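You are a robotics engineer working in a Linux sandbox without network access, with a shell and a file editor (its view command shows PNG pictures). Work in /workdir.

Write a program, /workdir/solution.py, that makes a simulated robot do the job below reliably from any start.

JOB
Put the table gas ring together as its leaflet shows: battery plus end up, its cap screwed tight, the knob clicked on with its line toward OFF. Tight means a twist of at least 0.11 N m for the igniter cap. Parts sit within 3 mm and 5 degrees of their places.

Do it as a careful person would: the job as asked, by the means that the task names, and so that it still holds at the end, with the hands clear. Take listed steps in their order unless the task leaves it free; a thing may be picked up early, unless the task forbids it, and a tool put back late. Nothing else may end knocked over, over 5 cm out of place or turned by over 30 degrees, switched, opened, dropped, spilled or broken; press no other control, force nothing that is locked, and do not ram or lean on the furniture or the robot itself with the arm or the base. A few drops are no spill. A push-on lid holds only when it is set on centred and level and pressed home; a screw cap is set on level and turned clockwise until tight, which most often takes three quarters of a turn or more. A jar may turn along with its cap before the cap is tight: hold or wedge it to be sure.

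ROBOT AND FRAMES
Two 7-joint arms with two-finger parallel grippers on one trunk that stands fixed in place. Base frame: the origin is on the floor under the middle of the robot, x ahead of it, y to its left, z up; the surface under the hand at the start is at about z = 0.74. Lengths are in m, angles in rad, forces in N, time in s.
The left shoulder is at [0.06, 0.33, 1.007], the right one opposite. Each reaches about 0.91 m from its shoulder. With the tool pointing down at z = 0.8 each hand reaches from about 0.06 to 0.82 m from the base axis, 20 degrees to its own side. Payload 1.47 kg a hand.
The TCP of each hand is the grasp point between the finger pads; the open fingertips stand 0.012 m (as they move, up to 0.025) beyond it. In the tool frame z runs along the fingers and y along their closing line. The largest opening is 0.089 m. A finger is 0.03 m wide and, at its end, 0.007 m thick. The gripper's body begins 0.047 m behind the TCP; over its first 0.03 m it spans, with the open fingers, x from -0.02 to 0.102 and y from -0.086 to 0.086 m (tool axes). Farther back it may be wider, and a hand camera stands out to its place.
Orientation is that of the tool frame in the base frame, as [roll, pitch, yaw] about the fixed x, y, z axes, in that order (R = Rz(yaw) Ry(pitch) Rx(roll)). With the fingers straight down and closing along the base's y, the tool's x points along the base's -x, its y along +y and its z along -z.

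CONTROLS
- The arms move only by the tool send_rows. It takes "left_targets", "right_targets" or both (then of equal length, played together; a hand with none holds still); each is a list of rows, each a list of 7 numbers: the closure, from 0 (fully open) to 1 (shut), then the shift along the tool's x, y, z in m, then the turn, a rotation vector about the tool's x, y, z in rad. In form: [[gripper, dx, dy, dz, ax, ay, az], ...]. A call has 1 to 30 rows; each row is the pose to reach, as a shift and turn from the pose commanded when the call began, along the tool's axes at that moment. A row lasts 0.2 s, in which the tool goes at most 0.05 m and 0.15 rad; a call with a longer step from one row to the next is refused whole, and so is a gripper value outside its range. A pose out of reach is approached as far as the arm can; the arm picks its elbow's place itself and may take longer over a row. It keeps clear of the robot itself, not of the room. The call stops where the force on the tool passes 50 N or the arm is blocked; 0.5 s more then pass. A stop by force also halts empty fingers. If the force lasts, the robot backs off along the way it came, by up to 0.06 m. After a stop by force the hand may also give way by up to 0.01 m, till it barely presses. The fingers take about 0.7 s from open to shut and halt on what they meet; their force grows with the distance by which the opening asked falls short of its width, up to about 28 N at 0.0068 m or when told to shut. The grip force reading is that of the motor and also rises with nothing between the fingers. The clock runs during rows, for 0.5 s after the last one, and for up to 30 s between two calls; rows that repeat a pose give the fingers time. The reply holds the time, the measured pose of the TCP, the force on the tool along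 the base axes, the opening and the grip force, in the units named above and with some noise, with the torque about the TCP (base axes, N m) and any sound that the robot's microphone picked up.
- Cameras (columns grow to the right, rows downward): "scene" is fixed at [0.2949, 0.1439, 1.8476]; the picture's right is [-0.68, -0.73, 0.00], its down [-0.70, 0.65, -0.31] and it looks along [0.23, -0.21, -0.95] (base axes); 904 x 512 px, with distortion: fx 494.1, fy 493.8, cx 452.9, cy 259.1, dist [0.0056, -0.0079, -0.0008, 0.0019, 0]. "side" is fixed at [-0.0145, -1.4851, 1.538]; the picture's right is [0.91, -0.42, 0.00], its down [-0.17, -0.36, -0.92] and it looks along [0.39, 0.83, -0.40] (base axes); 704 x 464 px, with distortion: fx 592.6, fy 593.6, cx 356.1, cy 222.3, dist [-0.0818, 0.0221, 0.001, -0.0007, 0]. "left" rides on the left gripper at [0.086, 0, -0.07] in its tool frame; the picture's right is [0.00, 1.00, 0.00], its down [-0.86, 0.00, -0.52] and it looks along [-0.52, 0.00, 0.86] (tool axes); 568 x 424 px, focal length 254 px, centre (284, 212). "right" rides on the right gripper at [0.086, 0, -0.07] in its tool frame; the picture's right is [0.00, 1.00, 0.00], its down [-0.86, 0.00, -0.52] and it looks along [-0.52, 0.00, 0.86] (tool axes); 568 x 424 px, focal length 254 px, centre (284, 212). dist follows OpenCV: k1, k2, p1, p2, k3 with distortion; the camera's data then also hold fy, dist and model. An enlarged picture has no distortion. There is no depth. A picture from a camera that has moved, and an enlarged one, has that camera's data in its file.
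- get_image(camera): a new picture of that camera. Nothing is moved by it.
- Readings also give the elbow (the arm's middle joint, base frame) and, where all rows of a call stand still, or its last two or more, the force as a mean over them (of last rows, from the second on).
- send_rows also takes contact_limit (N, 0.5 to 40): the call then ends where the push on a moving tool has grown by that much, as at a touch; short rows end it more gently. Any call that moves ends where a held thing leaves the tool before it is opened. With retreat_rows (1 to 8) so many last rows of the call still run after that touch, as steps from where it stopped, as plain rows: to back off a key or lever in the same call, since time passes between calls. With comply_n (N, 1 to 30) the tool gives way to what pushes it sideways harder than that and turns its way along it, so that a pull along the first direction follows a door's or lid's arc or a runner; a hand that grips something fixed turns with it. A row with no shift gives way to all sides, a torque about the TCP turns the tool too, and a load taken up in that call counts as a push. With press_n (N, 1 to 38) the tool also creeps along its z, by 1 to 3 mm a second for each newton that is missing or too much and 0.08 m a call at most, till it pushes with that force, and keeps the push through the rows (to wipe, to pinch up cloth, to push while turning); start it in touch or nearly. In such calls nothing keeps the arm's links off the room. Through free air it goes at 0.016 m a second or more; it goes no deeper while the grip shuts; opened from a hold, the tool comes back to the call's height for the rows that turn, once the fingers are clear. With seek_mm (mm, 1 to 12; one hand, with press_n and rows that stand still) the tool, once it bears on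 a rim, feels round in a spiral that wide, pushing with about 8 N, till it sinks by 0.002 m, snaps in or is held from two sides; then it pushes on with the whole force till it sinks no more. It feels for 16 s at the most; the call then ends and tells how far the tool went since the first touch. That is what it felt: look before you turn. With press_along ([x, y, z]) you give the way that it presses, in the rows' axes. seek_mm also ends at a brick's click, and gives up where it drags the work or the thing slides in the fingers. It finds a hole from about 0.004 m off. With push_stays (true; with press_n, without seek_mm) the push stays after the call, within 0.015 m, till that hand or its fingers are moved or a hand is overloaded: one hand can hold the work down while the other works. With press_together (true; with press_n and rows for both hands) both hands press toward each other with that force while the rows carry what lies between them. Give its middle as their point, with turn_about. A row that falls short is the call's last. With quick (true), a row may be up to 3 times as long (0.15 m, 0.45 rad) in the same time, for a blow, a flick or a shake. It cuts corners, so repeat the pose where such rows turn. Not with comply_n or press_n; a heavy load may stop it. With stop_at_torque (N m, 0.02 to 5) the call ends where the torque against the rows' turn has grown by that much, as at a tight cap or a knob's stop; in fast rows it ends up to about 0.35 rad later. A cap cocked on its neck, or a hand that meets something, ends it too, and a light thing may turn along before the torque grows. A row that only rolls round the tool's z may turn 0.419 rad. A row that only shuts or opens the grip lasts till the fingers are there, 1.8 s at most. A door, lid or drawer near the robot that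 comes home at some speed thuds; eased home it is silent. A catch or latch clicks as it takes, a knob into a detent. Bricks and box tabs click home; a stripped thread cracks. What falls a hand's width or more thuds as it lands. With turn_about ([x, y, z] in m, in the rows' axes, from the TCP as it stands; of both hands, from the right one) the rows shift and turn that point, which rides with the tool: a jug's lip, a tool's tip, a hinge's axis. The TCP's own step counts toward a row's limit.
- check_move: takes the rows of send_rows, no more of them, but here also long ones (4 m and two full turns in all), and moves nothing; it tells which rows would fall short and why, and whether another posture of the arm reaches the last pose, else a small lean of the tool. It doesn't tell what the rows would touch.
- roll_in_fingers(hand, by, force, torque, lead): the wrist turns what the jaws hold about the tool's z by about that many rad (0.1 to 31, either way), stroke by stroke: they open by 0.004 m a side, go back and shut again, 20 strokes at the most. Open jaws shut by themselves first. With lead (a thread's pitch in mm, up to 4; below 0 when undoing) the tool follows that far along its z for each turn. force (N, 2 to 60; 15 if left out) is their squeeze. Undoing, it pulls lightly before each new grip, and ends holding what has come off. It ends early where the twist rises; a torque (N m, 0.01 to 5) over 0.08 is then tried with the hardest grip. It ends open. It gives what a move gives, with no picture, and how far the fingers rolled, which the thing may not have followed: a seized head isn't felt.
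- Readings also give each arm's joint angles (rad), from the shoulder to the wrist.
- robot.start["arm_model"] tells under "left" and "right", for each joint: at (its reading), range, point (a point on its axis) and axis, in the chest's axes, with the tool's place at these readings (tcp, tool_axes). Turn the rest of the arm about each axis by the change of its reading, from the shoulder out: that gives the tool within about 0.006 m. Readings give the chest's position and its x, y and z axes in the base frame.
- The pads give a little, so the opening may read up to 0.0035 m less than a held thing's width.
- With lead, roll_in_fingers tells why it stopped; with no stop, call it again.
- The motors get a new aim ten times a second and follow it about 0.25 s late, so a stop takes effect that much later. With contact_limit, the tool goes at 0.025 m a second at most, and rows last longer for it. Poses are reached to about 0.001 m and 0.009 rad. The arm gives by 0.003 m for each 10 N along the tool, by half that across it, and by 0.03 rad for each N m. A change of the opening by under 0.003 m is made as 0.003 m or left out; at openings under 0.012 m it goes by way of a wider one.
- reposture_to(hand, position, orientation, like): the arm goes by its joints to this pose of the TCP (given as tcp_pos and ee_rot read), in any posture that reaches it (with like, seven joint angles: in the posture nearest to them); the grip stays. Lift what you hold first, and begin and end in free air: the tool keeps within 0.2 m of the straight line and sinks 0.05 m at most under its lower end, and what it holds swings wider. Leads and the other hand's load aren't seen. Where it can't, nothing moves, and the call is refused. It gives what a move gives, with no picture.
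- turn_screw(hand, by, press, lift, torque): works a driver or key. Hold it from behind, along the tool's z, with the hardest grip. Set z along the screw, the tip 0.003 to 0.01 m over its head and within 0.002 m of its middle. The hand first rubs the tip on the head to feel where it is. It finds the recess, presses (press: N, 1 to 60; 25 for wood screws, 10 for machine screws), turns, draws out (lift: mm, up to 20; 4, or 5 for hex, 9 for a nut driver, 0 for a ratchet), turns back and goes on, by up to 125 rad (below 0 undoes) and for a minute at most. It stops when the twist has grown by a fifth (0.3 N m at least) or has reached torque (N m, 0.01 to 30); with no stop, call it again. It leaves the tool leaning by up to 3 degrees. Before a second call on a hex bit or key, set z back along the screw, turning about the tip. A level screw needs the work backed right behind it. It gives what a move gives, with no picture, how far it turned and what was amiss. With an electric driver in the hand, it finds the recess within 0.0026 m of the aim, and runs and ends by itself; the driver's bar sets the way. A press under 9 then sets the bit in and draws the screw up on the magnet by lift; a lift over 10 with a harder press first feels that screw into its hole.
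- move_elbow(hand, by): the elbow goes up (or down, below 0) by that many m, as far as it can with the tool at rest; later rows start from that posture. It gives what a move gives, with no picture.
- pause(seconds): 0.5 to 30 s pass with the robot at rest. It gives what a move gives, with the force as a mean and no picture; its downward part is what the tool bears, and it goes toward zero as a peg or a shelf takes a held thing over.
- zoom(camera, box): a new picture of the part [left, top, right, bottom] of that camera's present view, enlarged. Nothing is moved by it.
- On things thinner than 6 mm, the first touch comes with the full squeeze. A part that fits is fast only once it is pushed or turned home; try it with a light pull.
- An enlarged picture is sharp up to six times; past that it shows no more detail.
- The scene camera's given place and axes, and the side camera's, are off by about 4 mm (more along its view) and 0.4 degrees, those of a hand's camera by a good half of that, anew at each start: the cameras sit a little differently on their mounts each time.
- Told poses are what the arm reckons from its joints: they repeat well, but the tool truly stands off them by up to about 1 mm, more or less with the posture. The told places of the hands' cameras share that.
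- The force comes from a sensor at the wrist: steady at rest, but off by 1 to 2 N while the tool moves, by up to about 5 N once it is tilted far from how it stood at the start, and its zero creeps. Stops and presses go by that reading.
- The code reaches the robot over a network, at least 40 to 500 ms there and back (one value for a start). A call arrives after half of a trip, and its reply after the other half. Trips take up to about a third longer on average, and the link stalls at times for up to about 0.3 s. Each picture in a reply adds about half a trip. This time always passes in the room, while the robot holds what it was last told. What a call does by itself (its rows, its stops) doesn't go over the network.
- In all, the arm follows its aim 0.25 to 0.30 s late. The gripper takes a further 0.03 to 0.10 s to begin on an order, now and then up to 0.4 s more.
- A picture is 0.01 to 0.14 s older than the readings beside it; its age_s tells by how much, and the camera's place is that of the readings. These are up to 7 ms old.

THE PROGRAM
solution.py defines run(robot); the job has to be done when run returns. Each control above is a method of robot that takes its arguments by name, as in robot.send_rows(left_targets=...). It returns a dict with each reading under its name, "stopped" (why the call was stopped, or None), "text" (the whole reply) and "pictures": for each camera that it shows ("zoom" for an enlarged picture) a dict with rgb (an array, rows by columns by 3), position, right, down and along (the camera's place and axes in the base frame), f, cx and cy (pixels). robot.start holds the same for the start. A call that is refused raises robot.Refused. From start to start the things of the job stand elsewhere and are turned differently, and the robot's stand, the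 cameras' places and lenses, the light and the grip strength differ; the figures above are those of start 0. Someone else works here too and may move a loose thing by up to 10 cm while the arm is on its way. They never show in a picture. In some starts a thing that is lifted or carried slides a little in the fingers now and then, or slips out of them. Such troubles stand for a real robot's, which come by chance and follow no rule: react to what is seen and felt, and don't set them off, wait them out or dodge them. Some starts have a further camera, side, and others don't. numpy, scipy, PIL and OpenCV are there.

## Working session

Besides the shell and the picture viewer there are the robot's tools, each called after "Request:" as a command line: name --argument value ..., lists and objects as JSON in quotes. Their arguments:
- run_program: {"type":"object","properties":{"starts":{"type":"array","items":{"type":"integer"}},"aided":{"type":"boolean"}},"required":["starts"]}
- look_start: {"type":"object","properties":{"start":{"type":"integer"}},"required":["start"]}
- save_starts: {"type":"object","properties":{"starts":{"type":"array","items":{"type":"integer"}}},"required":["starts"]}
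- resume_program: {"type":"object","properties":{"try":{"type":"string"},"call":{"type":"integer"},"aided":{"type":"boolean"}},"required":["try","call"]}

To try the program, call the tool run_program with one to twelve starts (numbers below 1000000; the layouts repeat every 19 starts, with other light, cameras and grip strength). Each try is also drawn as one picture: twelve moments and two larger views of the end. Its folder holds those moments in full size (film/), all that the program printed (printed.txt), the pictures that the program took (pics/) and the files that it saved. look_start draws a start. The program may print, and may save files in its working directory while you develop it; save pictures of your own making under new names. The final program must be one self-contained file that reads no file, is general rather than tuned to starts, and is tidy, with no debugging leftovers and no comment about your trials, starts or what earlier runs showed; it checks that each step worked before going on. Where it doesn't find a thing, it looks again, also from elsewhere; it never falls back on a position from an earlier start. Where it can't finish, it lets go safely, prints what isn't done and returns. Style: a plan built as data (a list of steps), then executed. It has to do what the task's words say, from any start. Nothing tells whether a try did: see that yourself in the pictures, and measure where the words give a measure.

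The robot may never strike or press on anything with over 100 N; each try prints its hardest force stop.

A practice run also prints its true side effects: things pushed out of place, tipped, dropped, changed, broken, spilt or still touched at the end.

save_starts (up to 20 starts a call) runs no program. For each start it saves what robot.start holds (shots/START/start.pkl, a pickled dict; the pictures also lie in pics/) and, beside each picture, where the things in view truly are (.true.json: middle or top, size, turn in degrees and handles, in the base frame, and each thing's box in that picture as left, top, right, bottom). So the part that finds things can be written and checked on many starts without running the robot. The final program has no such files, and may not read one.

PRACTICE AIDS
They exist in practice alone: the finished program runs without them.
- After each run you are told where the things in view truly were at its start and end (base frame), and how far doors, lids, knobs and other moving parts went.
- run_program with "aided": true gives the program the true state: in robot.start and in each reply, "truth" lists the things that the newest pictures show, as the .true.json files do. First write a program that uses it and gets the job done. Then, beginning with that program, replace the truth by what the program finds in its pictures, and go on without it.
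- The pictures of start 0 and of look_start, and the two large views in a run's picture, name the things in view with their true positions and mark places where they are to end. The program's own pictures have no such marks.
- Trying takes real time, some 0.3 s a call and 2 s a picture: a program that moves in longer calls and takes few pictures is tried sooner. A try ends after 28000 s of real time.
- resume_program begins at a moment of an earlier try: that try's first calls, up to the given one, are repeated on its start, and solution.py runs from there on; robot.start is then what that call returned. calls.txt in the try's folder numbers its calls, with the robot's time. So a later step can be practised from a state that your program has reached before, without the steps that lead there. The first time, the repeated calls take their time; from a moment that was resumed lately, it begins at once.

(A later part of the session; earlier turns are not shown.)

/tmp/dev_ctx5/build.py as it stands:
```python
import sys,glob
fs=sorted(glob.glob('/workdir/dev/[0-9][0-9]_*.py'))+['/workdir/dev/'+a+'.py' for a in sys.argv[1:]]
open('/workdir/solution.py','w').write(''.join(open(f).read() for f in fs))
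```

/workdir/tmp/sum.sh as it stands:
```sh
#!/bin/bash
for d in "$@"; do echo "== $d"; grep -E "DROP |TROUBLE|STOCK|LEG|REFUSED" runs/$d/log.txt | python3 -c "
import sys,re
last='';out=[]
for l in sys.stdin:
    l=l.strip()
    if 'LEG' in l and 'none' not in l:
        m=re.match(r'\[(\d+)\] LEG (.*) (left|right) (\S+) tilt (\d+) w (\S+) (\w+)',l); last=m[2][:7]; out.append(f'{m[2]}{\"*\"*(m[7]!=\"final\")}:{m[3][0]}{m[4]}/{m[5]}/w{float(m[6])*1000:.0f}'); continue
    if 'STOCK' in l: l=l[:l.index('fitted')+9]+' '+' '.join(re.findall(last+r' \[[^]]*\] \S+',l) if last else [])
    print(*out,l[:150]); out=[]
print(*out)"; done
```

```bash
cd /workdir && cat dev/build.py dev/drop.py dev/log.py && cat dev/70_plan.py
```

```text
import sys,glob
src=''.join(open(f).read() for f in sorted(glob.glob('/workdir/dev/[0-9][0-9]_*.py')))
if len(sys.argv)>1: src+=open('/workdir/dev/log.py').read()
if len(sys.argv)>2:  # build.py log ONLY DROPPED PHASES  (comma lists of name fragments; ONLY may be "all")
    N=['drip pan','burner body','flame ring','black cap','crown','wind shield','pot support','battery','igniter cap','knob','gas ring']
    f=lambda a:[n for n in N if a=='all' or any(x in n for x in a.split(','))]
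    src+=f"\nONLY={f(sys.argv[2])}; DROPPED={f(sys.argv[3])}; PHASES={sys.argv[4].split(',')}\n"+open('/workdir/dev/drop.py').read()
open('/workdir/solution.py','w').write(src)

# ======== dev: lets parts go on purpose, to exercise the recovery
_fit=Fitter.fit; _pick=Handler.pick; _follow=Robot.follow; _postw=Handler.post_watcher
DROP={'todo':None,'now':None}
def let_fall(hand):
    DROP['now']=None; say('DROP',hand.held.name,(hand.load.middle*1000).round())
    g=hand.gap; row=lambda c:{hand.side+'_targets':[[c,0,0,0,0,0,0]]}
    hand.robot.send_rows(**row(max(0,1-(g+.006)/WIDEST))); hand.call('send_rows',**row(1.0))
def pick(s,hand,part,grip,take):
    if DROP['todo'] is None:
        DROP['rng']=rng=np.random.default_rng(int(abs(s.robot.start['left_tcp_pos'][0]*1e4+s.robot.start['right_tcp_pos'][1]*1e6)))
        DROP['todo']={n:[int(rng.integers(4)) if n=='pot support' else 0,rng.choice(PHASES)] for n in DROPPED}; say('DROPS',DROP['todo'])
    t=DROP['todo'].get(part.name); DROP['now']=None
    if t:
        t[0]-=1
        if t[0]==-1: DROP['now']=t[1]
    if DROP['now']=='lift': take2=take._replace(rise=max(.03,take.rise*DROP['rng'].uniform(.7,1)))
    _pick(s,hand,part,grip,take)
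    if DROP['now']=='lift': hand.rise(take2.rise-take.rise); let_fall(hand)
def follow(s,hand,way):
    if hand.held and DROP['now']=='way' and way:
        qs=np.array([hand.joints]+[q for _,q in way]); d=np.r_[0,np.cumsum(np.linalg.norm(np.diff(hand.chain.forward(qs)[0][:,:3,3],axis=0),axis=1))]
        u=DROP['rng'].uniform(.05,1)*d[-1]; k=np.searchsorted(d,u)-1; q=qs[k]+(qs[k+1]-qs[k])*(u-d[k])/(d[k+1]-d[k])
        _follow(s,hand,way[:k]+[(hand.chain.forward(q[None])[0][0],q)]); let_fall(hand)
    _follow(s,hand,way)
Handler.pick=pick; Robot.follow=follow
PLAN[:]=[s for s in PLAN if s.part in ONLY]


# ======== dev logging
import pickle,time,traceback
np.set_printoptions(precision=3,suppress=True,linewidth=200)
LOG=open('log.txt','a'); STATE={'n':0,'t':0}
def say(*a): print(f"[{STATE['t']:.0f}]",*a,file=LOG,flush=True)
def tw(a,b): t=twist_between(a,b); return np.r_[t[:3]*1000,np.degrees(t[3:])].round(1)
class Spy:
    def __init__(s,r): s.r=r; s.start=r.start; s.Refused=r.Refused; s.pics=[]
    def __getattr__(s,name):
        def f(**k):
            try: r=getattr(s.r,name)(**k)
            except s.r.Refused as e: say('REFUSED',name,e,{a:np.round(b,3).tolist() for a,b in k.items() if a in('position','orientation','like')},'from',STATE.get(k.get('hand'))); raise
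            STATE['n']+=1; STATE['t']=r.get('time',STATE['t'])
            h=k.get('hand') or ('left' if 'left_targets' in k else 'right' if 'right_targets' in k else None)
            if h:
                STATE[h]=(r[h+'_tcp_pos'],r[h+'_ee_rot'],r[h+'_joint angles'])
                o={a:b for a,b in k.items() if a not in('hand','position','orientation','like','press_along') and 'targets' not in a}
                snd=[l for l in r['text'].split('\n') if 'sound' in l.lower() or 'heard' in l.lower() or 'note' in l.lower()]
                say(f"  #{STATE['n']} {name[:4]} {h[0]}",np.round(np.array(r[h+'_tcp_pos'])*1000,1),'F',np.round(r[h+'_wrist_force'],1),'g',round(r[h+'_finger_gap']*1000,1),o or '',(r['stopped'] or '').replace('the force on the tool changed by as much as was asked','TOUCH').replace('; the commanded pose is now the measured one','')[:200],*snd)
                if name in('roll_in_fingers',) or 'seek_mm' in k: say('     TEXT',[l for l in r['text'].split('\n') if not l.startswith(('left_','right_','chest'))])
            else: s.pics.append(0); STATE['pic']=len(s.pics)-1; STATE['truth']=r.get('truth')
            return r
        return f
REC=[]
NAME={'brass flame ring':'flame ring','black burner cap':'black cap','small brass crown':'crown','wind shield ring':'wind shield','gas knob':'knob','table gas ring':'gas ring'}
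def true_error(th):
    T=[t for t in STATE.get('truth') or [] if NAME.get(t['name'],t['name'])==th.name]
    if not T: return ''
    t=min(T,key=lambda t:np.linalg.norm(t['centre']-th.middle)); return f"ERR {((th.middle-t['centre'])*1000).round(1)} tilt {t.get('tilt')}/{np.degrees(np.arccos(th.at[2,2].clip(-1,1))):.1f}"
def dump(): pickle.dump(REC,open('rec.pkl','wb'))
_match=match; QUIET=[True]
_View=View.__init__
def vinit(s,picture,*a):
    _View(s,picture,*a); s.pic=STATE.get('pic'); s.args=a
View.__init__=vinit
PP=lambda l:[(t.name,t.at,None if t.name else round(2*t.shape.points[0,1].__abs__(),3)) for t in l]
def VV(views): return [dict(pic=v.pic,tone=v.tone,mount=v.mount,gap=v.gap,eye=v.eye.copy()) for v in views]
def match(thing,views,others,spread,frame=None,riders=()):
    f=_match(thing,views,others,spread,frame,riders)
    if thing.name and not QUIET[0]:
        REC.append(dict(views=VV(views),name=thing.name,at=thing.at,others=PP(others),riders=PP(riders),spread=spread,frame=frame,found=f.thing.at,score=f.score,truth=STATE.get('truth')))
        if f.seen>20 or len(views)>1: say(f'     see{len(REC)-1}x{len(views)}',thing.name,round(f.score,2),int(f.seen),'moved',tw(thing.at,f.thing.at),true_error(f.thing) or (f.thing.middle*1000).round(1))
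    return f
_stock=Bench.take_stock
def take_stock(s,views,fallen=None,spot=None):
    STATE['stock']=STATE.get('stock',0)+1
    pickle.dump(dict(views=VV(views),fallen=fallen,spot=spot,stove=s.stove.at,loose=PP(s.loose),fitted=PP(s.fitted),edges=(s.front,s.back,s.wall),truth=STATE.get('truth')),open(f"stock{STATE['stock']}.pkl",'wb'))
    QUIET[0]=True; t=time.time(); _stock(s,views,fallen,spot); QUIET[0]=False
    say('STOCK missing',s.missing(),round(time.time()-t),'s fitted',len(s.fitted),'; '.join(f"{t.name[:7]} {(t.middle*1000).round().astype(int).tolist()} {t.at[2,2]:.2f}" for t in s.loose))
    pickle.dump((s.stove.at,[(t.name,t.at) for t in s.loose],s.clutter,[(t.name,t.at) for t in s.fitted]),open(f"bench{STATE['stock']}.pkl",'wb'))
Bench.take_stock=take_stock
_choose=Chooser.choose
def choose(s,name):
    t=time.time(); l=_choose(s,name); say('LEG none') if l.hand is None else say('LEG',name,l.hand.side,round(l.cost,1),'tilt',int(np.degrees(np.arccos(-l.take.tool[2,2].clip(-1,1)))),'w',l.grip.width,'final' if l.goal.final else 'station',(l.goal.poses[0][:3,3]*1000).round(),round(time.time()-t),'s'); return l
Chooser.choose=choose
_lower=Handler.lower
def lower(s,*a):
    v=_lower(s,*a); say('     lacking',round(v*1000,1)); return v
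Handler.lower=lower
_lies=lies_at
def lies_at(part,at):
    r=_lies(part,at)
    if not QUIET[0]: say('     LIES',part.name,r,tw(at,part.at))
    return r
_T=Trouble.__init__
def tinit(s,*a): Exception.__init__(s,*a); say('TROUBLE',*a)
Trouble.__init__=tinit
_run=run
def run(robot):
    pickle.dump(robot.start,open('start.pkl','wb'))
    try: _run(Spy(robot))
    finally: dump()


# ---------------------------------------------------------------- the steps of the job

TIGHT = 0.18  # N m
THREAD_PITCH, THREAD_DEPTH = 1.6, 3.3 * MM  # mm a turn, and in all
LEAST_TURN = 4.5  # rad; a cap that sticks sooner is cocked


class Fitter(Handler):
    """Carries out the steps of the plan."""

    def __init__(self, robot):
        super().__init__(robot)
        self.turned, self.fast = 0.0, set()

    def fit(self, name):
        """Takes a part to its seat, setting it down on the way if it has to be gripped anew."""
        for _ in range(4):
            cost, hand, part, grip, take, goal = self.choose(name)
            if cost == np.inf:
                break
            self.pick(hand, part, grip, take)
            if not goal.seated:
                self.set_down(hand, goal)
                continue
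            part = self.let_go(hand, self.set_in(hand, goal))
            if goal.final:
                self.fast.discard(name)
                return self.confirm(hand, part)
        cost, hand, part, grip, take, goal = cheapest(self.way_out(part) for part in self.bench.loose if part.name == name)
        if cost == np.inf:
            raise Trouble(f"no hand gets at the {name}")
        self.pick(hand, part, grip, take)
        self.set_down(hand, goal)
        raise Trouble(f"the {name} had to be taken into the open first")

    def screw_tight(self, name):
        """Turns the cap clockwise until the twist is there; one that sticks too soon is turned back first."""
        hand, part, _ = self.take_hold(name)
        for _ in range(3):
            stopped = hand.roll(16, TIGHT, THREAD_PITCH)
            self.turned += abs(hand.readings["fingers rolled"])
            if stopped and "torque asked for" in stopped:
                if self.turned > LEAST_TURN:
                    self.fast.add(name)
                    break
                hand.roll(-self.turned - 1.5, 2 * TIGHT, -THREAD_PITCH)
                self.turned = 0.0
            elif stopped:
                break
        self.open_and_rise(hand)
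        if name not in self.fast:
            raise Trouble(f"the {name} doesn't get tight")

    def click_on(self, name):
        """Presses the knob home, harder each time till it snaps; failing that, a light pull has to show it fast."""
        hand, part, grip = self.take_hold(name)
        self.shut_on(hand, part, grip)
        for force in (20, 30, 40):
            hand.glide(shifted(hand.aim, -0.04 * UP), pace=0.002, contact_limit=force)
            if "snap" in hand.readings["text"]:
                self.fast.add(name)
                break
        else:
            height = hand.measured()[2, 3]
            hand.rise(6 * MM, pace=0.0005, contact_limit=3)
            if hand.measured()[2, 3] < height + 2.5 * MM:
                self.fast.add(name)
        self.open_and_rise(hand)
        if name not in self.fast:
            raise Trouble(f"the {name} doesn't click on")

    def inspect(self, name):
        """Looks at the gas ring from all sides for parts that have been pushed out of their seats."""
        bench = self.bench
        views = [view for view in self.look_round(bench.stove.middle + 0.05 * UP, 0.14) if bench.register(view)]
        for part in list(bench.fitted):
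            if part.name in ("crown", "pot support"):
                found = near_or_far(part, views, bench.others(part), FREELY / 4, FREELY)
                if found.seen > 40 and (found.score < 0.5 * GOOD or not lies_at(found.thing, part.at)):
                    bench.fitted.remove(part)
                    bench.loose.append(found.thing)
                    raise Trouble(f"the {part.name} has left its seat")
        self.fast.add(name)

    def is_done(self, step):
        if step.action is Fitter.fit:
            return sum(part.name == step.part for part in self.bench.fitted) >= step.count
        return step.part in self.fast

    def withdraw(self):
        """Gets the working hand empty and up; tells the place that it was over."""
        hand = self.worker
        if hand is None or hand.post:
            return None
        if hand.held:
            try:
                hand.rise(0.04, pace=0.008, contact_limit=2 * TOUCH)
                self.park(self.partner(hand))
                self.put_aside(hand)
            except Trouble as trouble:
                print(f"setting a part aside: {trouble}")
        if hand.held:
            hand.glide(shifted(hand.aim, (TABLE_Z - hand.aim[2, 3]) * UP), pace=0.005, contact_limit=TOUCH)
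            self.let_go(hand, hand.load.at)
        elif hand.aim[2, 3] < TABLE_Z + 0.2:
            self.open_and_rise(hand)
        self.worker = None
        return hand.aim[:3, 3]

    def clear_off(self):
        for hand in sorted(self.hands, key=lambda hand: hand.post is None):
            self.park(hand)


Step = namedtuple("Step", "action part count words")
PLAN = [
    Step(Fitter.fit, "drip pan", 1, "lay the drip pan round the jet"),
    Step(Fitter.fit, "burner body", 1, "set the burner body on the jet"),
    Step(Fitter.fit, "flame ring", 1, "set the flame ring on the burner body"),
    Step(Fitter.fit, "black cap", 1, "set the black cap on the flame ring"),
    Step(Fitter.fit, "crown", 1, "set the crown in the black cap"),
    Step(Fitter.fit, "wind shield", 1, "stand the wind shield in the drip pan"),
    *[Step(Fitter.fit, "pot support", count, f"stand pot support {count} in a socket, arm inward") for count in (1, 2, 3, 4)],
    Step(Fitter.fit, "battery", 1, "put the battery in, plus end up"),
    Step(Fitter.fit, "igniter cap", 1, "set the igniter cap on"),
    Step(Fitter.screw_tight, "igniter cap", 1, "screw the igniter cap tight"),
    Step(Fitter.fit, "knob", 1, "set the knob on its shaft, line toward OFF"),
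    Step(Fitter.click_on, "knob", 1, "click the knob on"),
    Step(Fitter.inspect, "gas ring", 1, "look the gas ring over"),
]
TRIES_PER_STEP = 6


def execute(fitter, plan):
    """Works through the plan; after any trouble it empties the hands, looks at everything anew and goes on from there."""
    troubles, step, spot = dict.fromkeys(plan, 0), None, None
    while max(troubles.values()) < TRIES_PER_STEP:
        try:
            place = fitter.withdraw()
            spot = spot if place is None else place
            fallen = step.part if step and step.action is Fitter.fit and spot is not None else None
            fitter.survey(sum(troubles.values()), fallen, spot)
            for step in plan:
                if not fitter.is_done(step):
                    step.action(fitter, step.part)
            return
        except Trouble as trouble:
            troubles[step or plan[0]] += 1
            print(f"{(step or plan[0]).words}: {trouble}")


def run(robot):
    try:
        fitter = Fitter(robot)
    except Trouble as trouble:
        print(f"not done: anything, as {trouble}")
        return
    execute(fitter, PLAN)
    for finish in (fitter.withdraw, fitter.clear_off):
        try:
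            finish()
        except Trouble as trouble:
            print(f"clearing off: {trouble}")
    undone = [step.words for step in PLAN if not fitter.is_done(step)]
    print("not done: " + "; ".join(undone) if undone else "the gas ring is put together")
```

Request:
run_program --starts '[54,55,56,58]' --aided true

```text
start 54: the program ran to its end; ended at 642 s after 257 calls; force stops 0; side effects: none; picture: runs/021_start54/film.png
truly, at the start (base frame, m): drip pan middle [0.755, 0.436, 0.748], turned 1.0 degrees; burner body middle [0.457, 0.187, 0.758], turned 107.0 degrees; brass flame ring middle [0.872, -0.223, 0.747], turned 63.0 degrees; black burner cap middle [0.469, -0.058, 0.747], turned 124.0 degrees; small brass crown middle [0.655, -0.298, 0.751], turned -25.0 degrees; wind shield ring middle [0.513, 0.444, 0.76], turned -106.0 degrees; pot support middle [0.688, -0.065, 0.789], turned -10.0 degrees; pot support middle [0.679, -0.116, 0.789], turned -10.0 degrees; pot support middle [0.67, -0.167, 0.789], turned -10.0 degrees; pot support middle [0.661, -0.218, 0.789], turned -10.0 degrees; battery middle [0.443, 0.281, 0.765], turned -58.0 degrees; igniter cap middle [0.555, -0.073, 0.755], turned -104.0 degrees; gas knob middle [0.522, -0.202, 0.754], turned -18.0 degrees; wooden cell stand middle [0.465, 0.11, 0.75], turned -90.0 degrees; soap caddy middle [0.635, -0.67, 0.76], turned -90.0 degrees; pump head middle [0.486, -0.47, 0.751], turned -90.0 degrees
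truly, at the end (base frame, m): drip pan middle [0.755, 0.436, 0.748], turned 1.0 degrees; burner body middle [0.457, 0.187, 0.758], turned 107.0 degrees; brass flame ring middle [0.872, -0.223, 0.747], turned 63.0 degrees; black burner cap middle [0.469, -0.058, 0.747], turned 124.0 degrees; small brass crown middle [0.655, -0.298, 0.751], turned -25.0 degrees; wind shield ring middle [0.513, 0.444, 0.76], turned -106.0 degrees; pot support middle [0.688, -0.065, 0.789], turned -10.0 degrees; pot support middle [0.679, -0.116, 0.789], turned -10.0 degrees; pot support middle [0.67, -0.167, 0.789], turned -10.0 degrees; pot support middle [0.661, -0.218, 0.789], turned -10.0 degrees; battery middle [0.682, 0.056, 0.821], turned -130.0 degrees; igniter cap middle [0.682, 0.056, 0.835], turned -76.0 degrees; gas knob middle [0.578, 0.056, 0.812], turned -90.0 degrees; pump head middle [0.486, -0.47, 0.751], turned -90.0 degrees; pump head middle [0.486, -0.385, 0.751], turned -90.0 degrees
put the battery in, plus end up: the battery slipped out of the fingers
set the igniter cap on: the igniter cap slipped out of the fingers
set the knob on its shaft, line toward OFF: the knob slipped out of the fingers
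the gas ring is put together

start 55: the program ran to its end; ended at 565 s after 216 calls; force stops 0; side effects: none; picture: runs/021_start55/film.png
truly, at the start (base frame, m): drip pan middle [0.609, 0.251, 0.748], turned -82.0 degrees; burner body middle [0.419, -0.192, 0.758], turned -3.0 degrees; brass flame ring middle [0.367, -0.279, 0.747], turned 108.0 degrees; black burner cap middle [0.447, -0.393, 0.747], turned -173.0 degrees; small brass crown middle [0.468, -0.475, 0.751], turned -17.0 degrees; wind shield ring middle [0.391, 0.301, 0.76], turned -81.0 degrees; pot support middle [0.561, -0.182, 0.789], turned -4.0 degrees; pot support middle [0.557, -0.234, 0.789], turned -4.0 degrees; pot support middle [0.553, -0.286, 0.789], turned -4.0 degrees; pot support middle [0.549, -0.337, 0.789], turned -4.0 degrees; battery middle [0.329, 0.078, 0.765], turned 124.0 degrees; igniter cap middle [0.39, 0.059, 0.755], turned 86.0 degrees; gas knob middle [0.312, -0.148, 0.754], turned 96.0 degrees; soap pump middle [0.605, -0.53, 0.824], turned -90.0 degrees; wooden drying block middle [0.56, -0.26, 0.754], turned -94.0 degrees; screw collar middle [0.485, -0.535, 0.749], turned -90.0 degrees
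truly, at the end (base frame, m): drip pan middle [0.609, 0.251, 0.748], turned -82.0 degrees; burner body middle [0.419, -0.192, 0.758], turned -3.0 degrees; brass flame ring middle [0.367, -0.279, 0.747], turned 108.0 degrees; black burner cap middle [0.447, -0.393, 0.747], turned -173.0 degrees; small brass crown middle [0.468, -0.475, 0.751], turned -17.0 degrees; wind shield ring middle [0.391, 0.301, 0.76], turned -81.0 degrees; pot support middle [0.561, -0.182, 0.789], turned -4.0 degrees; pot support middle [0.557, -0.234, 0.789], turned -4.0 degrees; pot support middle [0.553, -0.286, 0.789], turned -4.0 degrees; pot support middle [0.549, -0.337, 0.789], turned -4.0 degrees; battery middle [0.415, 0.022, 0.747], turned 15.0 degrees; igniter cap middle [0.39, 0.06, 0.755], turned 91.0 degrees; gas knob middle [0.312, -0.148, 0.754], turned 96.0 degrees; pump head middle [0.386, -0.535, 0.751], turned -90.0 degrees; soap pump middle [0.605, -0.53, 0.824], turned -90.0 degrees; soap pump middle [0.605, -0.59, 0.824], turned -90.0 degrees
put the battery in, plus end up: the battery slipped out of the fingers
put the battery in, plus end up: no hand gets at the battery
put the battery in, plus end up: no hand gets at the battery
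put the battery in, plus end up: no hand gets at the battery
put the battery in, plus end up: no hand gets at the battery
put the battery in, plus end up: no hand gets at the battery
not done: put the battery in, plus end up; set the igniter cap on; screw the igniter cap tight; set the knob on its shaft, line toward OFF; click the knob on

start 56: the program ran to its end; ended at 733 s after 288 calls; force stops 0; side effects: none; picture: runs/021_start56/film.png
truly, at the start (base frame, m): drip pan middle [0.659, 0.417, 0.748], turned -92.0 degrees; burner body middle [0.511, -0.115, 0.758], turned -176.0 degrees; brass flame ring middle [0.506, -0.249, 0.747], turned -151.0 degrees; black burner cap middle [0.419, -0.099, 0.747], turned -110.0 degrees; small brass crown middle [0.476, -0.346, 0.751], turned -47.0 degrees; wind shield ring middle [0.476, 0.387, 0.76], turned -97.0 degrees; pot support middle [0.684, -0.112, 0.789], turned -8.0 degrees; pot support middle [0.676, -0.164, 0.789], turned -8.0 degrees; pot support middle [0.669, -0.215, 0.789], turned -8.0 degrees; pot support middle [0.661, -0.267, 0.789], turned -8.0 degrees; battery middle [0.417, 0.157, 0.765], turned -51.0 degrees; igniter cap middle [0.385, 0.216, 0.755], turned 1.0 degrees; gas knob middle [0.416, -0.216, 0.754], turned 164.0 degrees; wooden cell stand middle [0.415, 0.06, 0.75], turned -90.0 degrees; pump head middle [0.436, -0.435, 0.751], turned -90.0 degrees; wooden drying block middle [0.678, -0.19, 0.754], turned -98.0 degrees
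truly, at the end (base frame, m): drip pan middle [0.659, 0.417, 0.748], turned -92.0 degrees; burner body middle [0.511, -0.115, 0.758], turned -176.0 degrees; brass flame ring middle [0.506, -0.249, 0.747], turned -151.0 degrees; black burner cap middle [0.419, -0.099, 0.747], turned -110.0 degrees; small brass crown middle [0.476, -0.346, 0.751], turned -47.0 degrees; wind shield ring middle [0.476, 0.387, 0.76], turned -97.0 degrees; pot support middle [0.684, -0.112, 0.789], turned -8.0 degrees; pot support middle [0.676, -0.164, 0.789], turned -8.0 degrees; pot support middle [0.669, -0.215, 0.789], turned -8.0 degrees; pot support middle [0.661, -0.267, 0.789], turned -8.0 degrees; battery middle [0.632, 0.007, 0.821], turned -91.0 degrees; igniter cap middle [0.632, 0.006, 0.835], turned 170.0 degrees; gas knob middle [0.528, 0.006, 0.812], turned -90.0 degrees; pump head middle [0.436, -0.435, 0.751], turned -90.0 degrees; pump head middle [0.436, -0.52, 0.751], turned -90.0 degrees; soap pump middle [0.655, -0.43, 0.824], turned -90.0 degrees
put the battery in, plus end up: the battery slipped out of the fingers
set the igniter cap on: the igniter cap slipped out of the fingers
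set the knob on its shaft, line toward OFF: the knob slipped out of the fingers
the gas ring is put together

start 58: the program ran to its end; ended at 1014 s after 427 calls; force stops 0; side effects: none; picture: runs/021_start58/film.png
truly, at the start (base frame, m): drip pan middle [0.663, 0.332, 0.748], turned -81.0 degrees; burner body middle [0.427, -0.284, 0.758], turned 80.0 degrees; brass flame ring middle [0.461, -0.187, 0.747], turned -7.0 degrees; black burner cap middle [0.395, -0.08, 0.747], turned -66.0 degrees; small brass crown middle [0.448, -0.354, 0.751], turned -129.0 degrees; wind shield ring middle [0.479, 0.364, 0.76], turned -11.0 degrees; pot support middle [0.687, -0.181, 0.789], turned -11.0 degrees; pot support middle [0.676, -0.232, 0.789], turned -11.0 degrees; pot support middle [0.666, -0.283, 0.789], turned -11.0 degrees; pot support middle [0.656, -0.334, 0.789], turned -11.0 degrees; battery middle [0.436, 0.21, 0.765], turned 66.0 degrees; igniter cap middle [0.406, 0.159, 0.755], turned 163.0 degrees; gas knob middle [0.547, -0.217, 0.754], turned 144.0 degrees; wooden cell stand middle [0.415, 0.01, 0.75], turned -90.0 degrees; table gas ring middle [0.591, 0.06, 0.784], turned -90.0 degrees; pump head middle [0.436, -0.485, 0.751], turned -90.0 degrees
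truly, at the end (base frame, m): drip pan middle [0.663, 0.332, 0.748], turned -81.0 degrees; burner body middle [0.427, -0.284, 0.758], turned 80.0 degrees; brass flame ring middle [0.461, -0.187, 0.747], turned -7.0 degrees; black burner cap middle [0.395, -0.08, 0.747], turned -66.0 degrees; small brass crown middle [0.448, -0.354, 0.751], turned -129.0 degrees; wind shield ring middle [0.479, 0.364, 0.76], turned -11.0 degrees; pot support middle [0.687, -0.181, 0.789], turned -11.0 degrees; pot support middle [0.676, -0.232, 0.789], turned -11.0 degrees; pot support middle [0.666, -0.283, 0.789], turned -11.0 degrees; pot support middle [0.656, -0.334, 0.789], turned -11.0 degrees; battery middle [0.632, -0.044, 0.821], turned -55.0 degrees; igniter cap middle [0.632, -0.044, 0.835], turned -165.0 degrees; gas knob middle [0.528, -0.044, 0.812], turned -90.0 degrees; pump head middle [0.436, -0.485, 0.751], turned -90.0 degrees; pump head middle [0.436, -0.57, 0.751], turned -90.0 degrees; soap pump middle [0.655, -0.48, 0.824], turned -90.0 degrees
put the battery in, plus end up: the battery slipped out of the fingers
put the battery in, plus end up: the battery slipped out of the fingers
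set the igniter cap on: the igniter cap slipped out of the fingers
set the igniter cap on: the igniter cap met something over its seat
set the knob on its shaft, line toward OFF: the knob slipped out of the fingers
the gas ring is put together
```

```bash
cd /workdir && tmp/sum.sh 021_start54 021_start55 021_start56 021_start58
```

```text
== 021_start54
[38] STOCK missing [] 46 s fitted 0  
battery:l0.6/0/w14 [86] DROP battery [443. 280. 823.]
[89] TROUBLE the battery slipped out of the fingers
[144] STOCK missing [] 59 s fitted 0  battery [442, 279, 765] 1.00;
battery:l0.6/0/w14 igniter cap:r3.6/45/w30 [241] DROP igniter cap [556. -73. 816.]
[244] TROUBLE the igniter cap slipped out of the fingers
[300] STOCK missing [] 33 s fitted 1  igniter [622, -88, 760] 1.00;
igniter cap:l2.2/15/w30 knob:r0.5/0/w12 [474] DROP knob [ 521. -201.  834.]
[477] TROUBLE the knob slipped out of the fingers
[536] STOCK missing [] 51 s fitted 2  knob [515, -200, 754] 1.00;
knob:r0.5/0/w12
== 021_start55
[47] STOCK missing [] 48 s fitted 0  
battery:l0.9/0/w14 [96] DROP battery [352.  38. 855.]
[100] TROUBLE the battery slipped out of the fingers
[173] STOCK missing [] 59 s fitted 0  battery [415, 22, 747] -0.00;
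[173] LEG none
[173] TROUBLE no hand gets at the battery
[265] STOCK missing [] 36 s fitted 0  battery [415, 23, 747] 0.00;
[265] LEG none
[265] TROUBLE no hand gets at the battery
[351] STOCK missing [] 50 s fitted 0  battery [414, 23, 747] -0.00;
[351] LEG none
[351] TROUBLE no hand gets at the battery
[439] STOCK missing [] 40 s fitted 0  battery [414, 22, 747] -0.00;
[439] LEG none
[439] TROUBLE no hand gets at the battery
[528] STOCK missing [] 41 s fitted 0  battery [415, 22, 747] 0.00;
[528] LEG none
[528] TROUBLE no hand gets at the battery

== 021_start56
[40] STOCK missing ['battery'] 56 s fitted 0  
[110] STOCK missing [] 46 s fitted 0  
battery:r0.3/0/w14 [158] DROP battery [417. 158. 829.]
[161] TROUBLE the battery slipped out of the fingers
[222] STOCK missing [] 34 s fitted 0  battery [418, 158, 765] 1.00;
battery:r0.3/0/w14 igniter cap:l3.6/44/w30 [326] DROP igniter cap [387. 216. 832.]
[329] TROUBLE the igniter cap slipped out of the fingers
[387] STOCK missing [] 46 s fitted 1  igniter [388, 306, 755] 0.00;
igniter cap:l5.6/29/w30 [434] REFUSED reposture_to it found no way there; nothing moved {'position': [0.637, 0.021, 0.893], 'like': [0.184, 0.795, 0.0, 1.359, 1.086, 1.35, -2
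[434] TROUBLE the left arm refused: it found no way there; nothing moved
knob:l0.3/0/w12 [553] DROP knob [ 416. -216.  816.]
[556] TROUBLE the knob slipped out of the fingers
[616] STOCK missing [] 48 s fitted 2  knob [429, -234, 754] 1.00;
knob:l0.3/0/w12
== 021_start58
[40] STOCK missing [] 47 s fitted 0  
battery:r0.3/0/w14 [90] DROP battery [437. 211. 822.]
[92] TROUBLE the battery slipped out of the fingers
[153] STOCK missing [] 61 s fitted 0  battery [402, 230, 747] -0.00;
battery*:r5.9/0/w14 battery*:r4.7/30/w14 [241] REFUSED reposture_to it found no way there; nothing moved {'position': [0.415, 0.069, 0.88], 'like': [0.902, 0.357, 0.0, 2.623, 0.13, -0.887, -0
[241] TROUBLE the right arm refused: it found no way there; nothing moved
battery:r0.3/0/w14 [270] TROUBLE the battery slipped out of the fingers
[332] STOCK missing [] 50 s fitted 0  battery [430, 84, 765] 1.00;
battery:r0.3/0/w14 igniter cap:l4.7/30/w30 [429] DROP igniter cap [405. 159. 820.]
[432] TROUBLE the igniter cap slipped out of the fingers
[488] STOCK missing [] 35 s fitted 1  igniter [401, 101, 760] -1.00;
igniter cap*:l7.5/60/w30 igniter cap:r3.7/45/w30 [592] TROUBLE the igniter cap met something over its seat
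[677] STOCK missing [] 34 s fitted 1  igniter [418, 97, 755] 0.00;
igniter cap:r4.7/29/w30 knob:r0.5/0/w12 [848] DROP knob [ 547. -217.  824.]
[851] TROUBLE the knob slipped out of the fingers
[910] STOCK missing [] 46 s fitted 2  knob [547, -216, 754] 1.00;
knob:r0.5/0/w12
```

View /workdir/runs/021_start55/film.png

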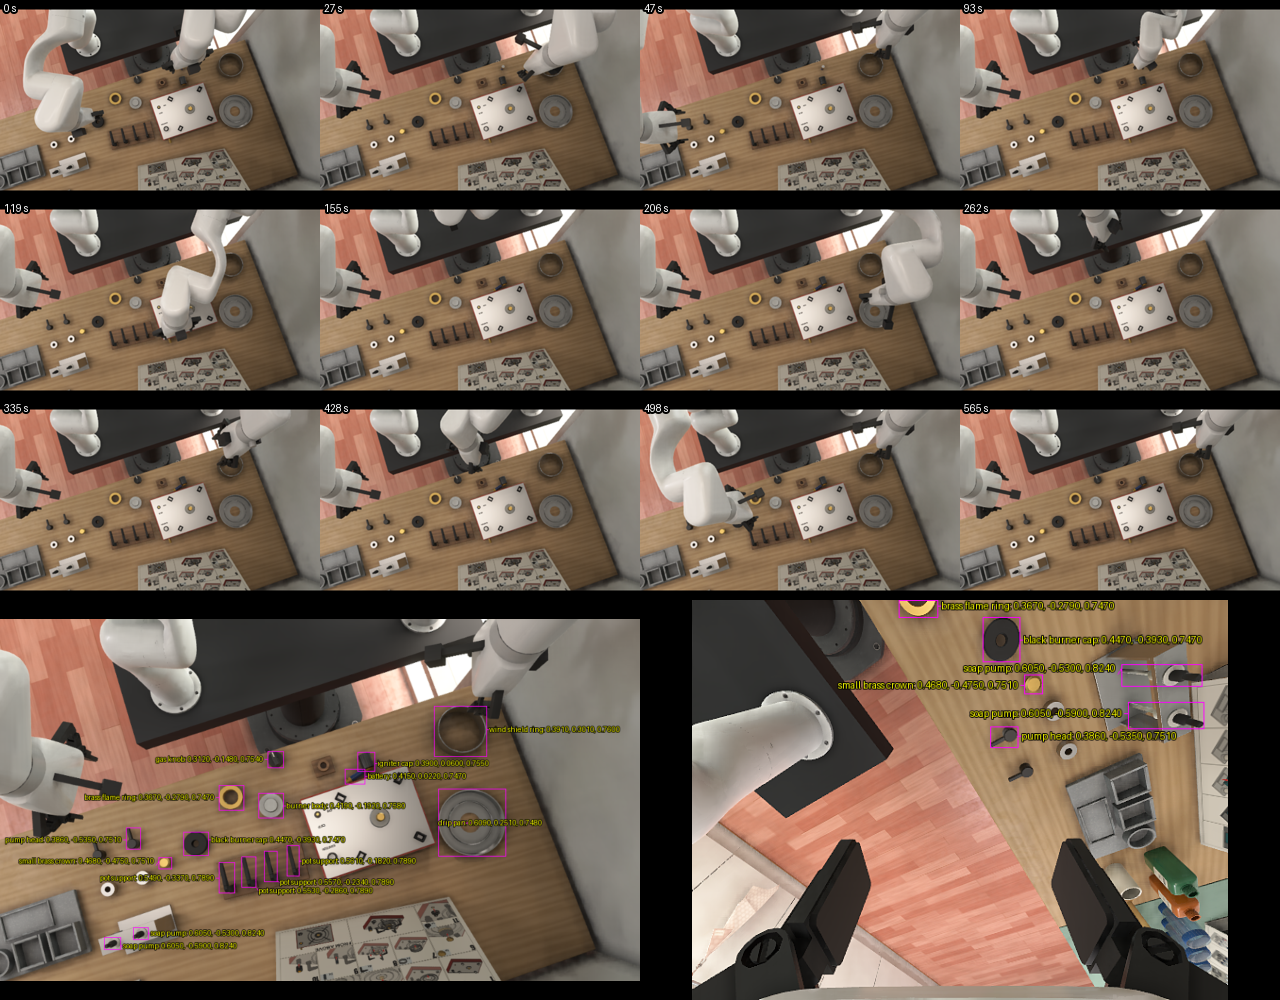

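```bash
cd /workdir && cat dev/34_room.py dev/55_choose.py
```

```text
# ---------------------------------------------------------------- keeping clear of things

def gripper_skin(gap):
    return skin(gripper(round(gap, 3)), 0.011)


def carry_all(poses, points):
    return points @ poses[:, :3, :3].transpose(0, 2, 1) + poses[:, None, :3, 3]


class Relief:
    """How high the table and all that stands on it reach, with several margins to the side."""
    GRID = Grid(2 * MM)
    TIGHT, NEAR, WIDE, ARM = 2, 4, 9, 28

    def __init__(self, clutter, things, edges):
        heights = np.maximum(clutter, self.GRID.heights(things))
        (self.front, self.back, self.wall), self.maps = edges, {}
        for cells in (self.TIGHT, self.NEAR, self.WIDE, self.ARM):
            form = cv2.MORPH_RECT if cells == self.ARM else cv2.MORPH_ELLIPSE
            self.maps[cells] = TABLE_Z + cv2.dilate(heights, cv2.getStructuringElement(form, (2 * cells + 1,) * 2))

    def headroom(self, points, margin):
        """How far the lowest of each set of points stays above what is under it."""
        return (points[..., 2] - self.maps[margin][self.GRID.index(points)]).min(axis=-1)

    def from_wall(self, centres, radii=0.0):
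        """How far each set of balls stays from the walls and within the known room; the left wall has a doorway."""
        x, y = centres[..., 0], centres[..., 1]
        doorway = 0.048 * ramp(self.front - x - radii, 0.045, 0.09)
        return (np.min([self.wall + doorway - y, self.back - x, y - self.GRID.low[1], x + 0.25], axis=0) - radii).min(axis=-1)


def arm_balls(chain, joints):
    """Centres and radii of balls that cover an arm and its gripper, and the tool's poses."""
    tools, links, _, _ = chain.forward(joints)
    on_tool = np.array([(0, 0, -0.08, 0.07), (0.08, 0, -0.09, 0.035), (0, 0, -0.015, 0.05)])
    return (np.concatenate([chain.balls(links), carry_all(tools, on_tool[:, :3])], axis=1),
            np.r_[chain.BALLS[:, 4], on_tool[:, 3]], tools)


def arm_room(chain, joints, relief, other):
    """For each posture: how far the links stay from the wall, from what is on the table and from the other arm."""
    centres, radii, _ = arm_balls(chain, joints)
    links = len(chain.BALLS)
    others, other_radii = other
    return np.min([relief.from_wall(centres, radii),
                   relief.headroom(centres[:, :links] - np.outer(radii[:links], UP), Relief.ARM) + 0.015,
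                   (np.linalg.norm(centres[:, :, None] - others, axis=3) - radii[:, None] - other_radii).min(axis=(1, 2)) - 0.01],
                  axis=0)


def stances(chain, targets, rises, relief, other):
    """The best posture over each target, `rises` above it, from which the arm can go down to it; and its cost."""
    elbows = np.repeat([[0], [-0.5], [0.5], [-1.0], [1.0]], len(targets), axis=1).ravel()
    low = np.tile(targets, (5, 1, 1))
    high = low.copy()
    high[:, 2, 3] += np.tile(rises, 5)
    below, valid = chain.postures(low, elbows)
    above, arrived = chain.solve(below, high, 5, keep_elbow=True)
    slack = np.minimum(chain.slack(below), chain.slack(above))
    bend = np.minimum(abs(below[:, 5]), abs(above[:, 5]))
    room = np.minimum(arm_room(chain, below, relief, other), arm_room(chain, above, relief, other))
    cost = 0.2 * abs(elbows) + ramp(slack, 0.45, 0.1) + ramp(bend, 0.7, 0.3) + 1.5 * ramp(room, 0.07, 0.02)
    cost = np.where(valid & arrived & (slack > 0.1) & (bend > 0.3) & (room > 0.02), cost, np.inf).reshape(5, -1)
    return above.reshape(5, -1, 7)[cost.argmin(axis=0), np.arange(len(targets))], cost.min(axis=0)


def straight_ways(chain, start, end):
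    """Lists of postures that take the tool up, straight across and down again, the lowest first."""
    ends = np.array([start, end])
    tools = chain.forward(ends)[0]
    for level in np.arange(tools[:, 2, 3].min(), max(tools[:, 2, 3].max(), 1.15) + 0.03, 0.015):
        raised = tools.copy()
        raised[:, 2, 3] = np.maximum(tools[:, 2, 3], level)
        lifted, arrived = chain.solve(ends, raised, 8, keep_elbow=True)
        lifted[~arrived] = ends[~arrived]
        for pieces in (1, 2, 4):
            vias = np.linspace(*lifted, pieces + 1)
            straight = chain.forward(vias)[0]
            straight[:, :3, 3] = np.linspace(*straight[[0, -1], :3, 3], pieces + 1)
            vias, arrived = chain.solve(vias, straight, 8, keep_elbow=True)
            swung = chain.forward((vias[1:] + vias[:-1]) / 2)[0][:, 2, 3] - (straight[1:, 2, 3] + straight[:-1, 2, 3]) / 2
            if arrived.all() and abs(swung).max() < 0.025:
                yield [start, *(via for via in vias if abs(via - ends).max(axis=1).min() > 0.01), end]


def roundabout_way(start, end, free):
    """Grows a tree of free moves from either end till the two meet; gives the shortened way, or None."""
    trees, scatter = ([[start]], [[end]]), np.random.default_rng(0)
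    for k in range(900):
        wish = start + scatter.uniform() * (end - start) + scatter.normal(0, 0.55, 7)
        branch = min(trees[k % 2], key=lambda branch: np.linalg.norm(branch[-1] - wish))
        step = branch[-1] + unit(wish - branch[-1]) * scatter.uniform(0.1, 0.6)
        if not free(branch[-1], step):
            continue
        trees[k % 2].append(branch + [step])
        opposite = min(trees[1 - k % 2], key=lambda branch: np.linalg.norm(branch[-1] - step))
        if free(step, opposite[-1]):
            rest, way = (branch + [step] + opposite[::-1])[::1 - 2 * (k % 2)], []
            while len(rest) > 1:
                way.append(rest[0])
                rest = rest[next((n for n in range(len(rest) - 1, 1, -1) if free(rest[0], rest[n])), 1):]
            return way + rest
    return None


def route(chain, start, target, joints, load, relief, other):
    """Poses and postures by which the arm gets to a target with its load of points, or None."""
    def gaps(postures):
        """By how much more than their margins the load clears the things and the wall, and the arm clears all."""
        tools = chain.forward(postures)[0]
        points = carry_all(tools, load)
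        return np.c_[relief.headroom(points, Relief.NEAR) - 6 * MM, relief.from_wall(points) - 0.015,
                     arm_room(chain, postures, relief, other) - 0.015], tools[:, 2, 3]

    def free(a, b):
        """Whether this move keeps the margins, or at least comes no nearer than the arm is at the route's ends."""
        along, heights = gaps(np.linspace(a, b, int(abs(b - a).max() / 0.03) + 3))
        least = np.minimum(at_ends.min(axis=0) - 2 * MM, 0)
        least[0] = min([0] + [gap[0] - MM for gap, end in zip(at_ends, (start, joints)) if end is a or end is b])
        return (along > least).all() and heights.min() > heights[[0, -1]].min() - 0.04 and chain.slack(b[None])[0] > 0.03

    at_ends = gaps(np.array([start, joints]))[0]
    way = next((way for way in straight_ways(chain, start, joints) if all(map(free, way, way[1:]))), None)
    way = way or roundabout_way(start, joints, free)
    return way and [(chain.forward(via[None])[0][0], via) for via in way[1:-1]] + [(target, joints)]


# ---------------------------------------------------------------- choosing grips

Grip = namedtuple("Grip", "tool width cost")
APPROACH, RELEASE = 0.014, 0.009  # how much wider than a part the fingers stand as they come to it and leave it
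SPINS = np.array([pose(axes=turn(UP * a)) for a in np.radians(np.arange(0, 360, 15))])


def pointing_down(yaw, pitch):
    """Tool axes with the fingers down; at yaw 0 the camera is on the robot's side, and pitch leans them away from it."""
    return turn(UP * yaw) @ np.diag([-1.0, 1, -1]) @ turn(-Y_AXIS * pitch)


def level_spin(at):
    """The same pose of a round part, spun about its own axis till its y lies level."""
    if abs(at[2, 2]) > 0.995:
        return at
    return at @ pose(axes=turn(UP * np.arctan2(at[2, 1], at[2, 0])))


def variants(kind, at):
    """All the poses in which the part looks the same."""
    return level_spin(at) @ SPINS if kind.round else at[None]


def grips(kind, grounds, seated):
    """Tool poses in the part's frame that hold it well and keep the pads off these grounds (each a way up and a level)."""
    sideways, depth = (a.ravel() * MM for a in np.meshgrid(np.arange(-12, 12.1, 1.0), np.arange(1, 30, 0.25)))
    result = []
    for spot in kind.pinches:
        centre = spot.points.mean(axis=0)
        floors = [(UP, spot.floor)] * seated + [(up, level + 2 * MM) for up, level in grounds]
        tip = fingertip(spot.width)
        corners = np.array([(x * PAD_HALF, y * (spot.width / 2 + 7 * MM), tip) for x in (-1, 1) for y in (-1, 1)])
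        for pitch in np.radians(np.arange(-180, 180, 15)):
            lean = spot.frame @ pose((centre[0], 0, centre[1]), turn(Y_AXIS * (pitch + np.pi)))
            shifts = np.c_[-sideways, np.zeros_like(depth), depth - tip]
            covered = (spot.points - centre) @ turn(Y_AXIS * (pitch + np.pi))[::2, ::2]
            inside = np.minimum(PAD_HALF - abs(covered[:, 0] + sideways[:, None]), depth[:, None] - covered[:, 1])
            merit = ramp(inside, 0, 4 * MM).mean(axis=1) - 8 * abs(sideways) - 3 * depth
            reach = carry(lean, shifts[:, None] + corners)
            for up, floor in floors:
                merit[(reach @ up).min(axis=1) < floor] = -1
            if merit.max() > 0.1:
                tool = lean @ pose(shifts[merit.argmax()])
                result += [Grip(tool @ SPINS[flip], spot.width, spot.cost + 2 * (1 - merit.max())) for flip in (0, 12)]
    return result


def tilt_cost(tools, lean):
    """What it costs to have the fingers point other than straight down; their closing line has to be about level."""
    tilt = np.arccos(np.clip(-tools[:, 2, 2], -1, 1))
    return np.where((tilt < lean) & (abs(tools[:, 2, 1]) < 0.3), tilt + tilt ** 2, np.inf)


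def fit_cost(tools, gap, relief):
    """What it costs for the gripper to stand at these poses with this opening; infinite where it doesn't fit."""
    points = carry_all(tools, gripper_skin(gap))
    tight, near, wide = (relief.headroom(points, margin) < 0.7 * MM for margin in (Relief.TIGHT, Relief.NEAR, Relief.WIDE))
    return np.where(tight | (relief.from_wall(points) < 0.015), np.inf, 0.8 * near + 0.3 * wide)


def rough_grips(part, relief):
    """The best grips between any two opposite sides of the part, as it lies among its neighbours."""
    step = max(2 * MM, part.shape.radius / 15)
    points, found = carry(part.at, skin(part.shape, step)) - part.middle, []
    facing = heading(part.at[:3, np.argmin(abs(part.at[2, :3]))])
    for yaw, pitch in product(facing + np.radians(np.arange(0, 360, 15)), (-0.45, 0, 0.45)):
        axes = pointing_down(yaw, pitch)
        x, y, z = (points @ axes).T
        deepest = min(z.max() - 2 * MM - PAD_HALF * abs(np.tan(pitch)) / 2, z.min() + 0.045)
        for side, tip in product(np.arange(x.min() - 0.008, x.max() + 0.008, step), deepest - step * np.arange(0, 6, 1.5)):
            inside = np.minimum(PAD_HALF - abs(x - side), tip - z)
            sure, perhaps = inside > 2.5 * MM, inside > -1.5 * MM
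            if not sure.any() or np.ptp(y[perhaps]) > min(np.ptp(y[sure]) + 1.2 * MM, 0.072):
                continue
            low, high = y[sure].min(), y[sure].max()
            touches = np.array([points[sure & (abs(y - end) < 0.5 * MM)].mean(axis=0) for end in (low, high)])
            if np.linalg.norm((touches[1] - touches[0]) @ axes[:, ::2]) < 0.15 * (high - low) + MM:
                tool = pose(part.middle + axes @ (side, (low + high) / 2, tip - fingertip(high - low)), axes)
                cost = 40 * np.linalg.norm(touches.mean(axis=0)[:2]) + ramp(inside[sure].max(), 7 * MM, 3 * MM)
                found.append((cost + abs(pitch) + fit_cost(tool[None], high - low + APPROACH, relief)[0],
                              Grip(inverse(part.at) @ tool, high - low, cost)))
    return [grip for cost, grip in sorted(found, key=lambda entry: entry[0])[:40] if cost < np.inf]


# ---------------------------------------------------------------- choosing hands, grips and resting places

Goal = namedtuple("Goal", "poses entry seated final")  # where a part is to go: all the poses that would do
Access = namedtuple("Access", "cost tool joints rise")
Leg = namedtuple("Leg", "cost hand part grip take goal")
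NO_ACCESS, NO_LEG = Access(np.inf, None, None, 0), Leg(np.inf, None, None, None, None, None)


def cheapest(legs):
    return min(legs, key=lambda leg: leg.cost, default=NO_LEG)


class Chooser(Robot):
    """Works out how a part gets from where it is to where it belongs."""

    def access(self, hand, tools, gap, rise, relief, travel=0.0, lean=1.1):
        """The best of these tool poses for the hand to come down to."""
        cost = tilt_cost(tools, lean)
        tools, cost = tools[cost < np.inf], cost[cost < np.inf]
        if len(tools):
            cost = cost + fit_cost(tools, gap, relief)
            tools, cost = tools[cost < np.inf], cost[cost < np.inf]
        if not len(tools):
            return NO_ACCESS
        joints, stance_cost = stances(hand.chain, tools, np.full(len(tools), rise), relief, self.partner_balls(hand, True))
        cost = cost + stance_cost + travel * abs(joints - hand.joints).max(axis=1)
        best = cost.argmin()
        return Access(cost[best], tools[best], joints[best], rise)

    def legs(self, part, goals, relief, holds=None):
        """For each goal, the best way to take the part there in one grip; the goals have the same side up."""
        kind, best = KINDS[part.name], [NO_LEG] * len(goals)
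        if not goals:
            return best
        sources = variants(kind, part.at)
        rise = max(0.045, TABLE_Z + 0.115 - heights_of(part).max())
        grounds = [(at[2, :3], level - at[2, 3]) for at, level in ((sources[0], heights_of(part).min()), (goals[0].poses[0], TABLE_Z))]
        for grip in grips(kind, grounds, goals[0].seated) if holds is None else holds:
            for hand in self.hands:
                take = self.access(hand, sources @ grip.tool, grip.width + APPROACH, rise, relief, 0.03)
                for k, goal in enumerate(goals):
                    cost = grip.cost + take.cost
                    if cost < best[k].cost:
                        cost += self.access(hand, goal.poses @ grip.tool, grip.width + RELEASE, goal.entry + 0.035, relief).cost
                    if cost < best[k].cost:
                        best[k] = Leg(cost, hand, part, grip, take, goal)
        return best

    def seats(self, name):
        """The goals at which such a part is still lacking."""
        kind = KINDS[name]
        return [Goal(variants(kind, at), kind.entry * MM, True, True) for at in self.bench.free_seats(name)]

    def free_spots(self, radius, relief, count):
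        """Bare places on the table, the roomiest and handiest first."""
        grid = Relief.GRID
        bare = (relief.maps[Relief.TIGHT] < TABLE_Z + 2 * MM) & self.bench.on_top(grid, 0.02)
        room = cv2.distanceTransform(bare.astype(np.uint8), cv2.DIST_L2, 5) * grid.cell - radius
        merit = np.where(room > 0.01, 3 * np.minimum(room, 0.06) - np.hypot(grid.x[:, None] - 0.45, 0.5 * grid.y), -np.inf)
        spots = []
        while len(spots) < count and merit.max() > -np.inf:
            i, j = np.unravel_index(merit.argmax(), merit.shape)
            spots.append(np.array([grid.x[i], grid.y[j], TABLE_Z]))
            merit[np.hypot(grid.x[:, None] - grid.x[i], grid.y - grid.y[j]) < 0.1] = -np.inf
        return spots

    def on_bare_table(self, kind, up, relief, lift=0.0):
        """Goals at which such a part lies in the open with this side up, or hangs just over that place."""
        upright = kind.round and abs(up[2]) == 1
        rests, spots = rests_of(kind.shape, [up], [1 if upright else 8], lift), self.free_spots(kind.shape.radius, relief, 4 if upright else 2)
        return [Goal(variants(kind, shifted(rest, spot))[:None if upright else 1], 0.0, False, False) for spot in spots for rest in rests]

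    def way_stations(self, part, relief):
        """Places where the part can be set down to be gripped anew, in groups that have the same side up."""
        kind = KINDS[part.name]
        if part.name == "pot support":
            yield [seat._replace(final=False) for seat in self.seats(part.name)
                   if np.linalg.norm(seat.poses[0][:3, 3] - part.at[:3, 3]) > 0.02]
        else:
            yield self.on_bare_table(kind, UP, relief)
        for lift in (0.0, 8 * MM) if part.at[2, 2] < -0.5 else (0.0,):
            yield from (self.on_bare_table(kind, up, relief, lift) for up in kind.ups if abs(up[2]) < 0.9)

    def detour(self, part, seat, relief, stops):
        """The first leg, at the cost of all, of a way to the seat with so many stops at the most."""
        best = self.legs(part, [seat], relief)[0]
        if stops == 0 or best.cost < np.inf:
            return best
        for stations in self.way_stations(part, relief):
            for leg in sorted(self.legs(part, stations, relief), key=lambda leg: leg.cost):
                if leg.cost + 3 * (stops - 1) < best.cost:
                    cost = leg.cost + self.detour(part.moved(leg.goal.poses[0]), seat, relief, stops - 1).cost
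                    best = cheapest([best, leg._replace(cost=cost)])
            if best.cost < np.inf or stops == 1:
                break
        return best

    def choose(self, name):
        """The next leg for a part of this name: to the seat that is hardest to reach, by way of stations if need be."""
        parts, seats = [thing for thing in self.bench.loose if thing.name == name], self.seats(name)
        if not parts:
            raise Trouble(f"the {name} is not in sight")
        reliefs = [self.bench.relief(part) for part in parts]
        options = zip(*(self.legs(part, seats, relief) for part, relief in zip(parts, reliefs)))
        seat, leg = max(zip(seats, map(cheapest, options)), key=lambda pair: pair[1].cost)
        for stops in (1, 2):
            if leg.cost == np.inf:
                leg = cheapest(self.detour(part, seat, relief, stops) for part, relief in zip(parts, reliefs))
        return leg

    def way_out(self, part):
        """A leg that only takes the part into the open, the way up that it is."""
        relief, part.at = self.bench.relief(part), variants(KINDS[part.name], part.at)[0]
        places = [shifted(part.at, np.r_[(spot - part.middle)[:2], TABLE_Z - heights_of(part).min()])
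                  for spot in self.free_spots(part.shape.radius + 0.015, self.bench.relief(), 3)]
        goals = [Goal(np.array([spun(part.moved(at), yaw).at for yaw in np.arange(0, 6.2, 0.8)]), 0.0, False, False) for at in places]
        return cheapest(self.legs(part, goals, relief, rough_grips(part, relief)))
```

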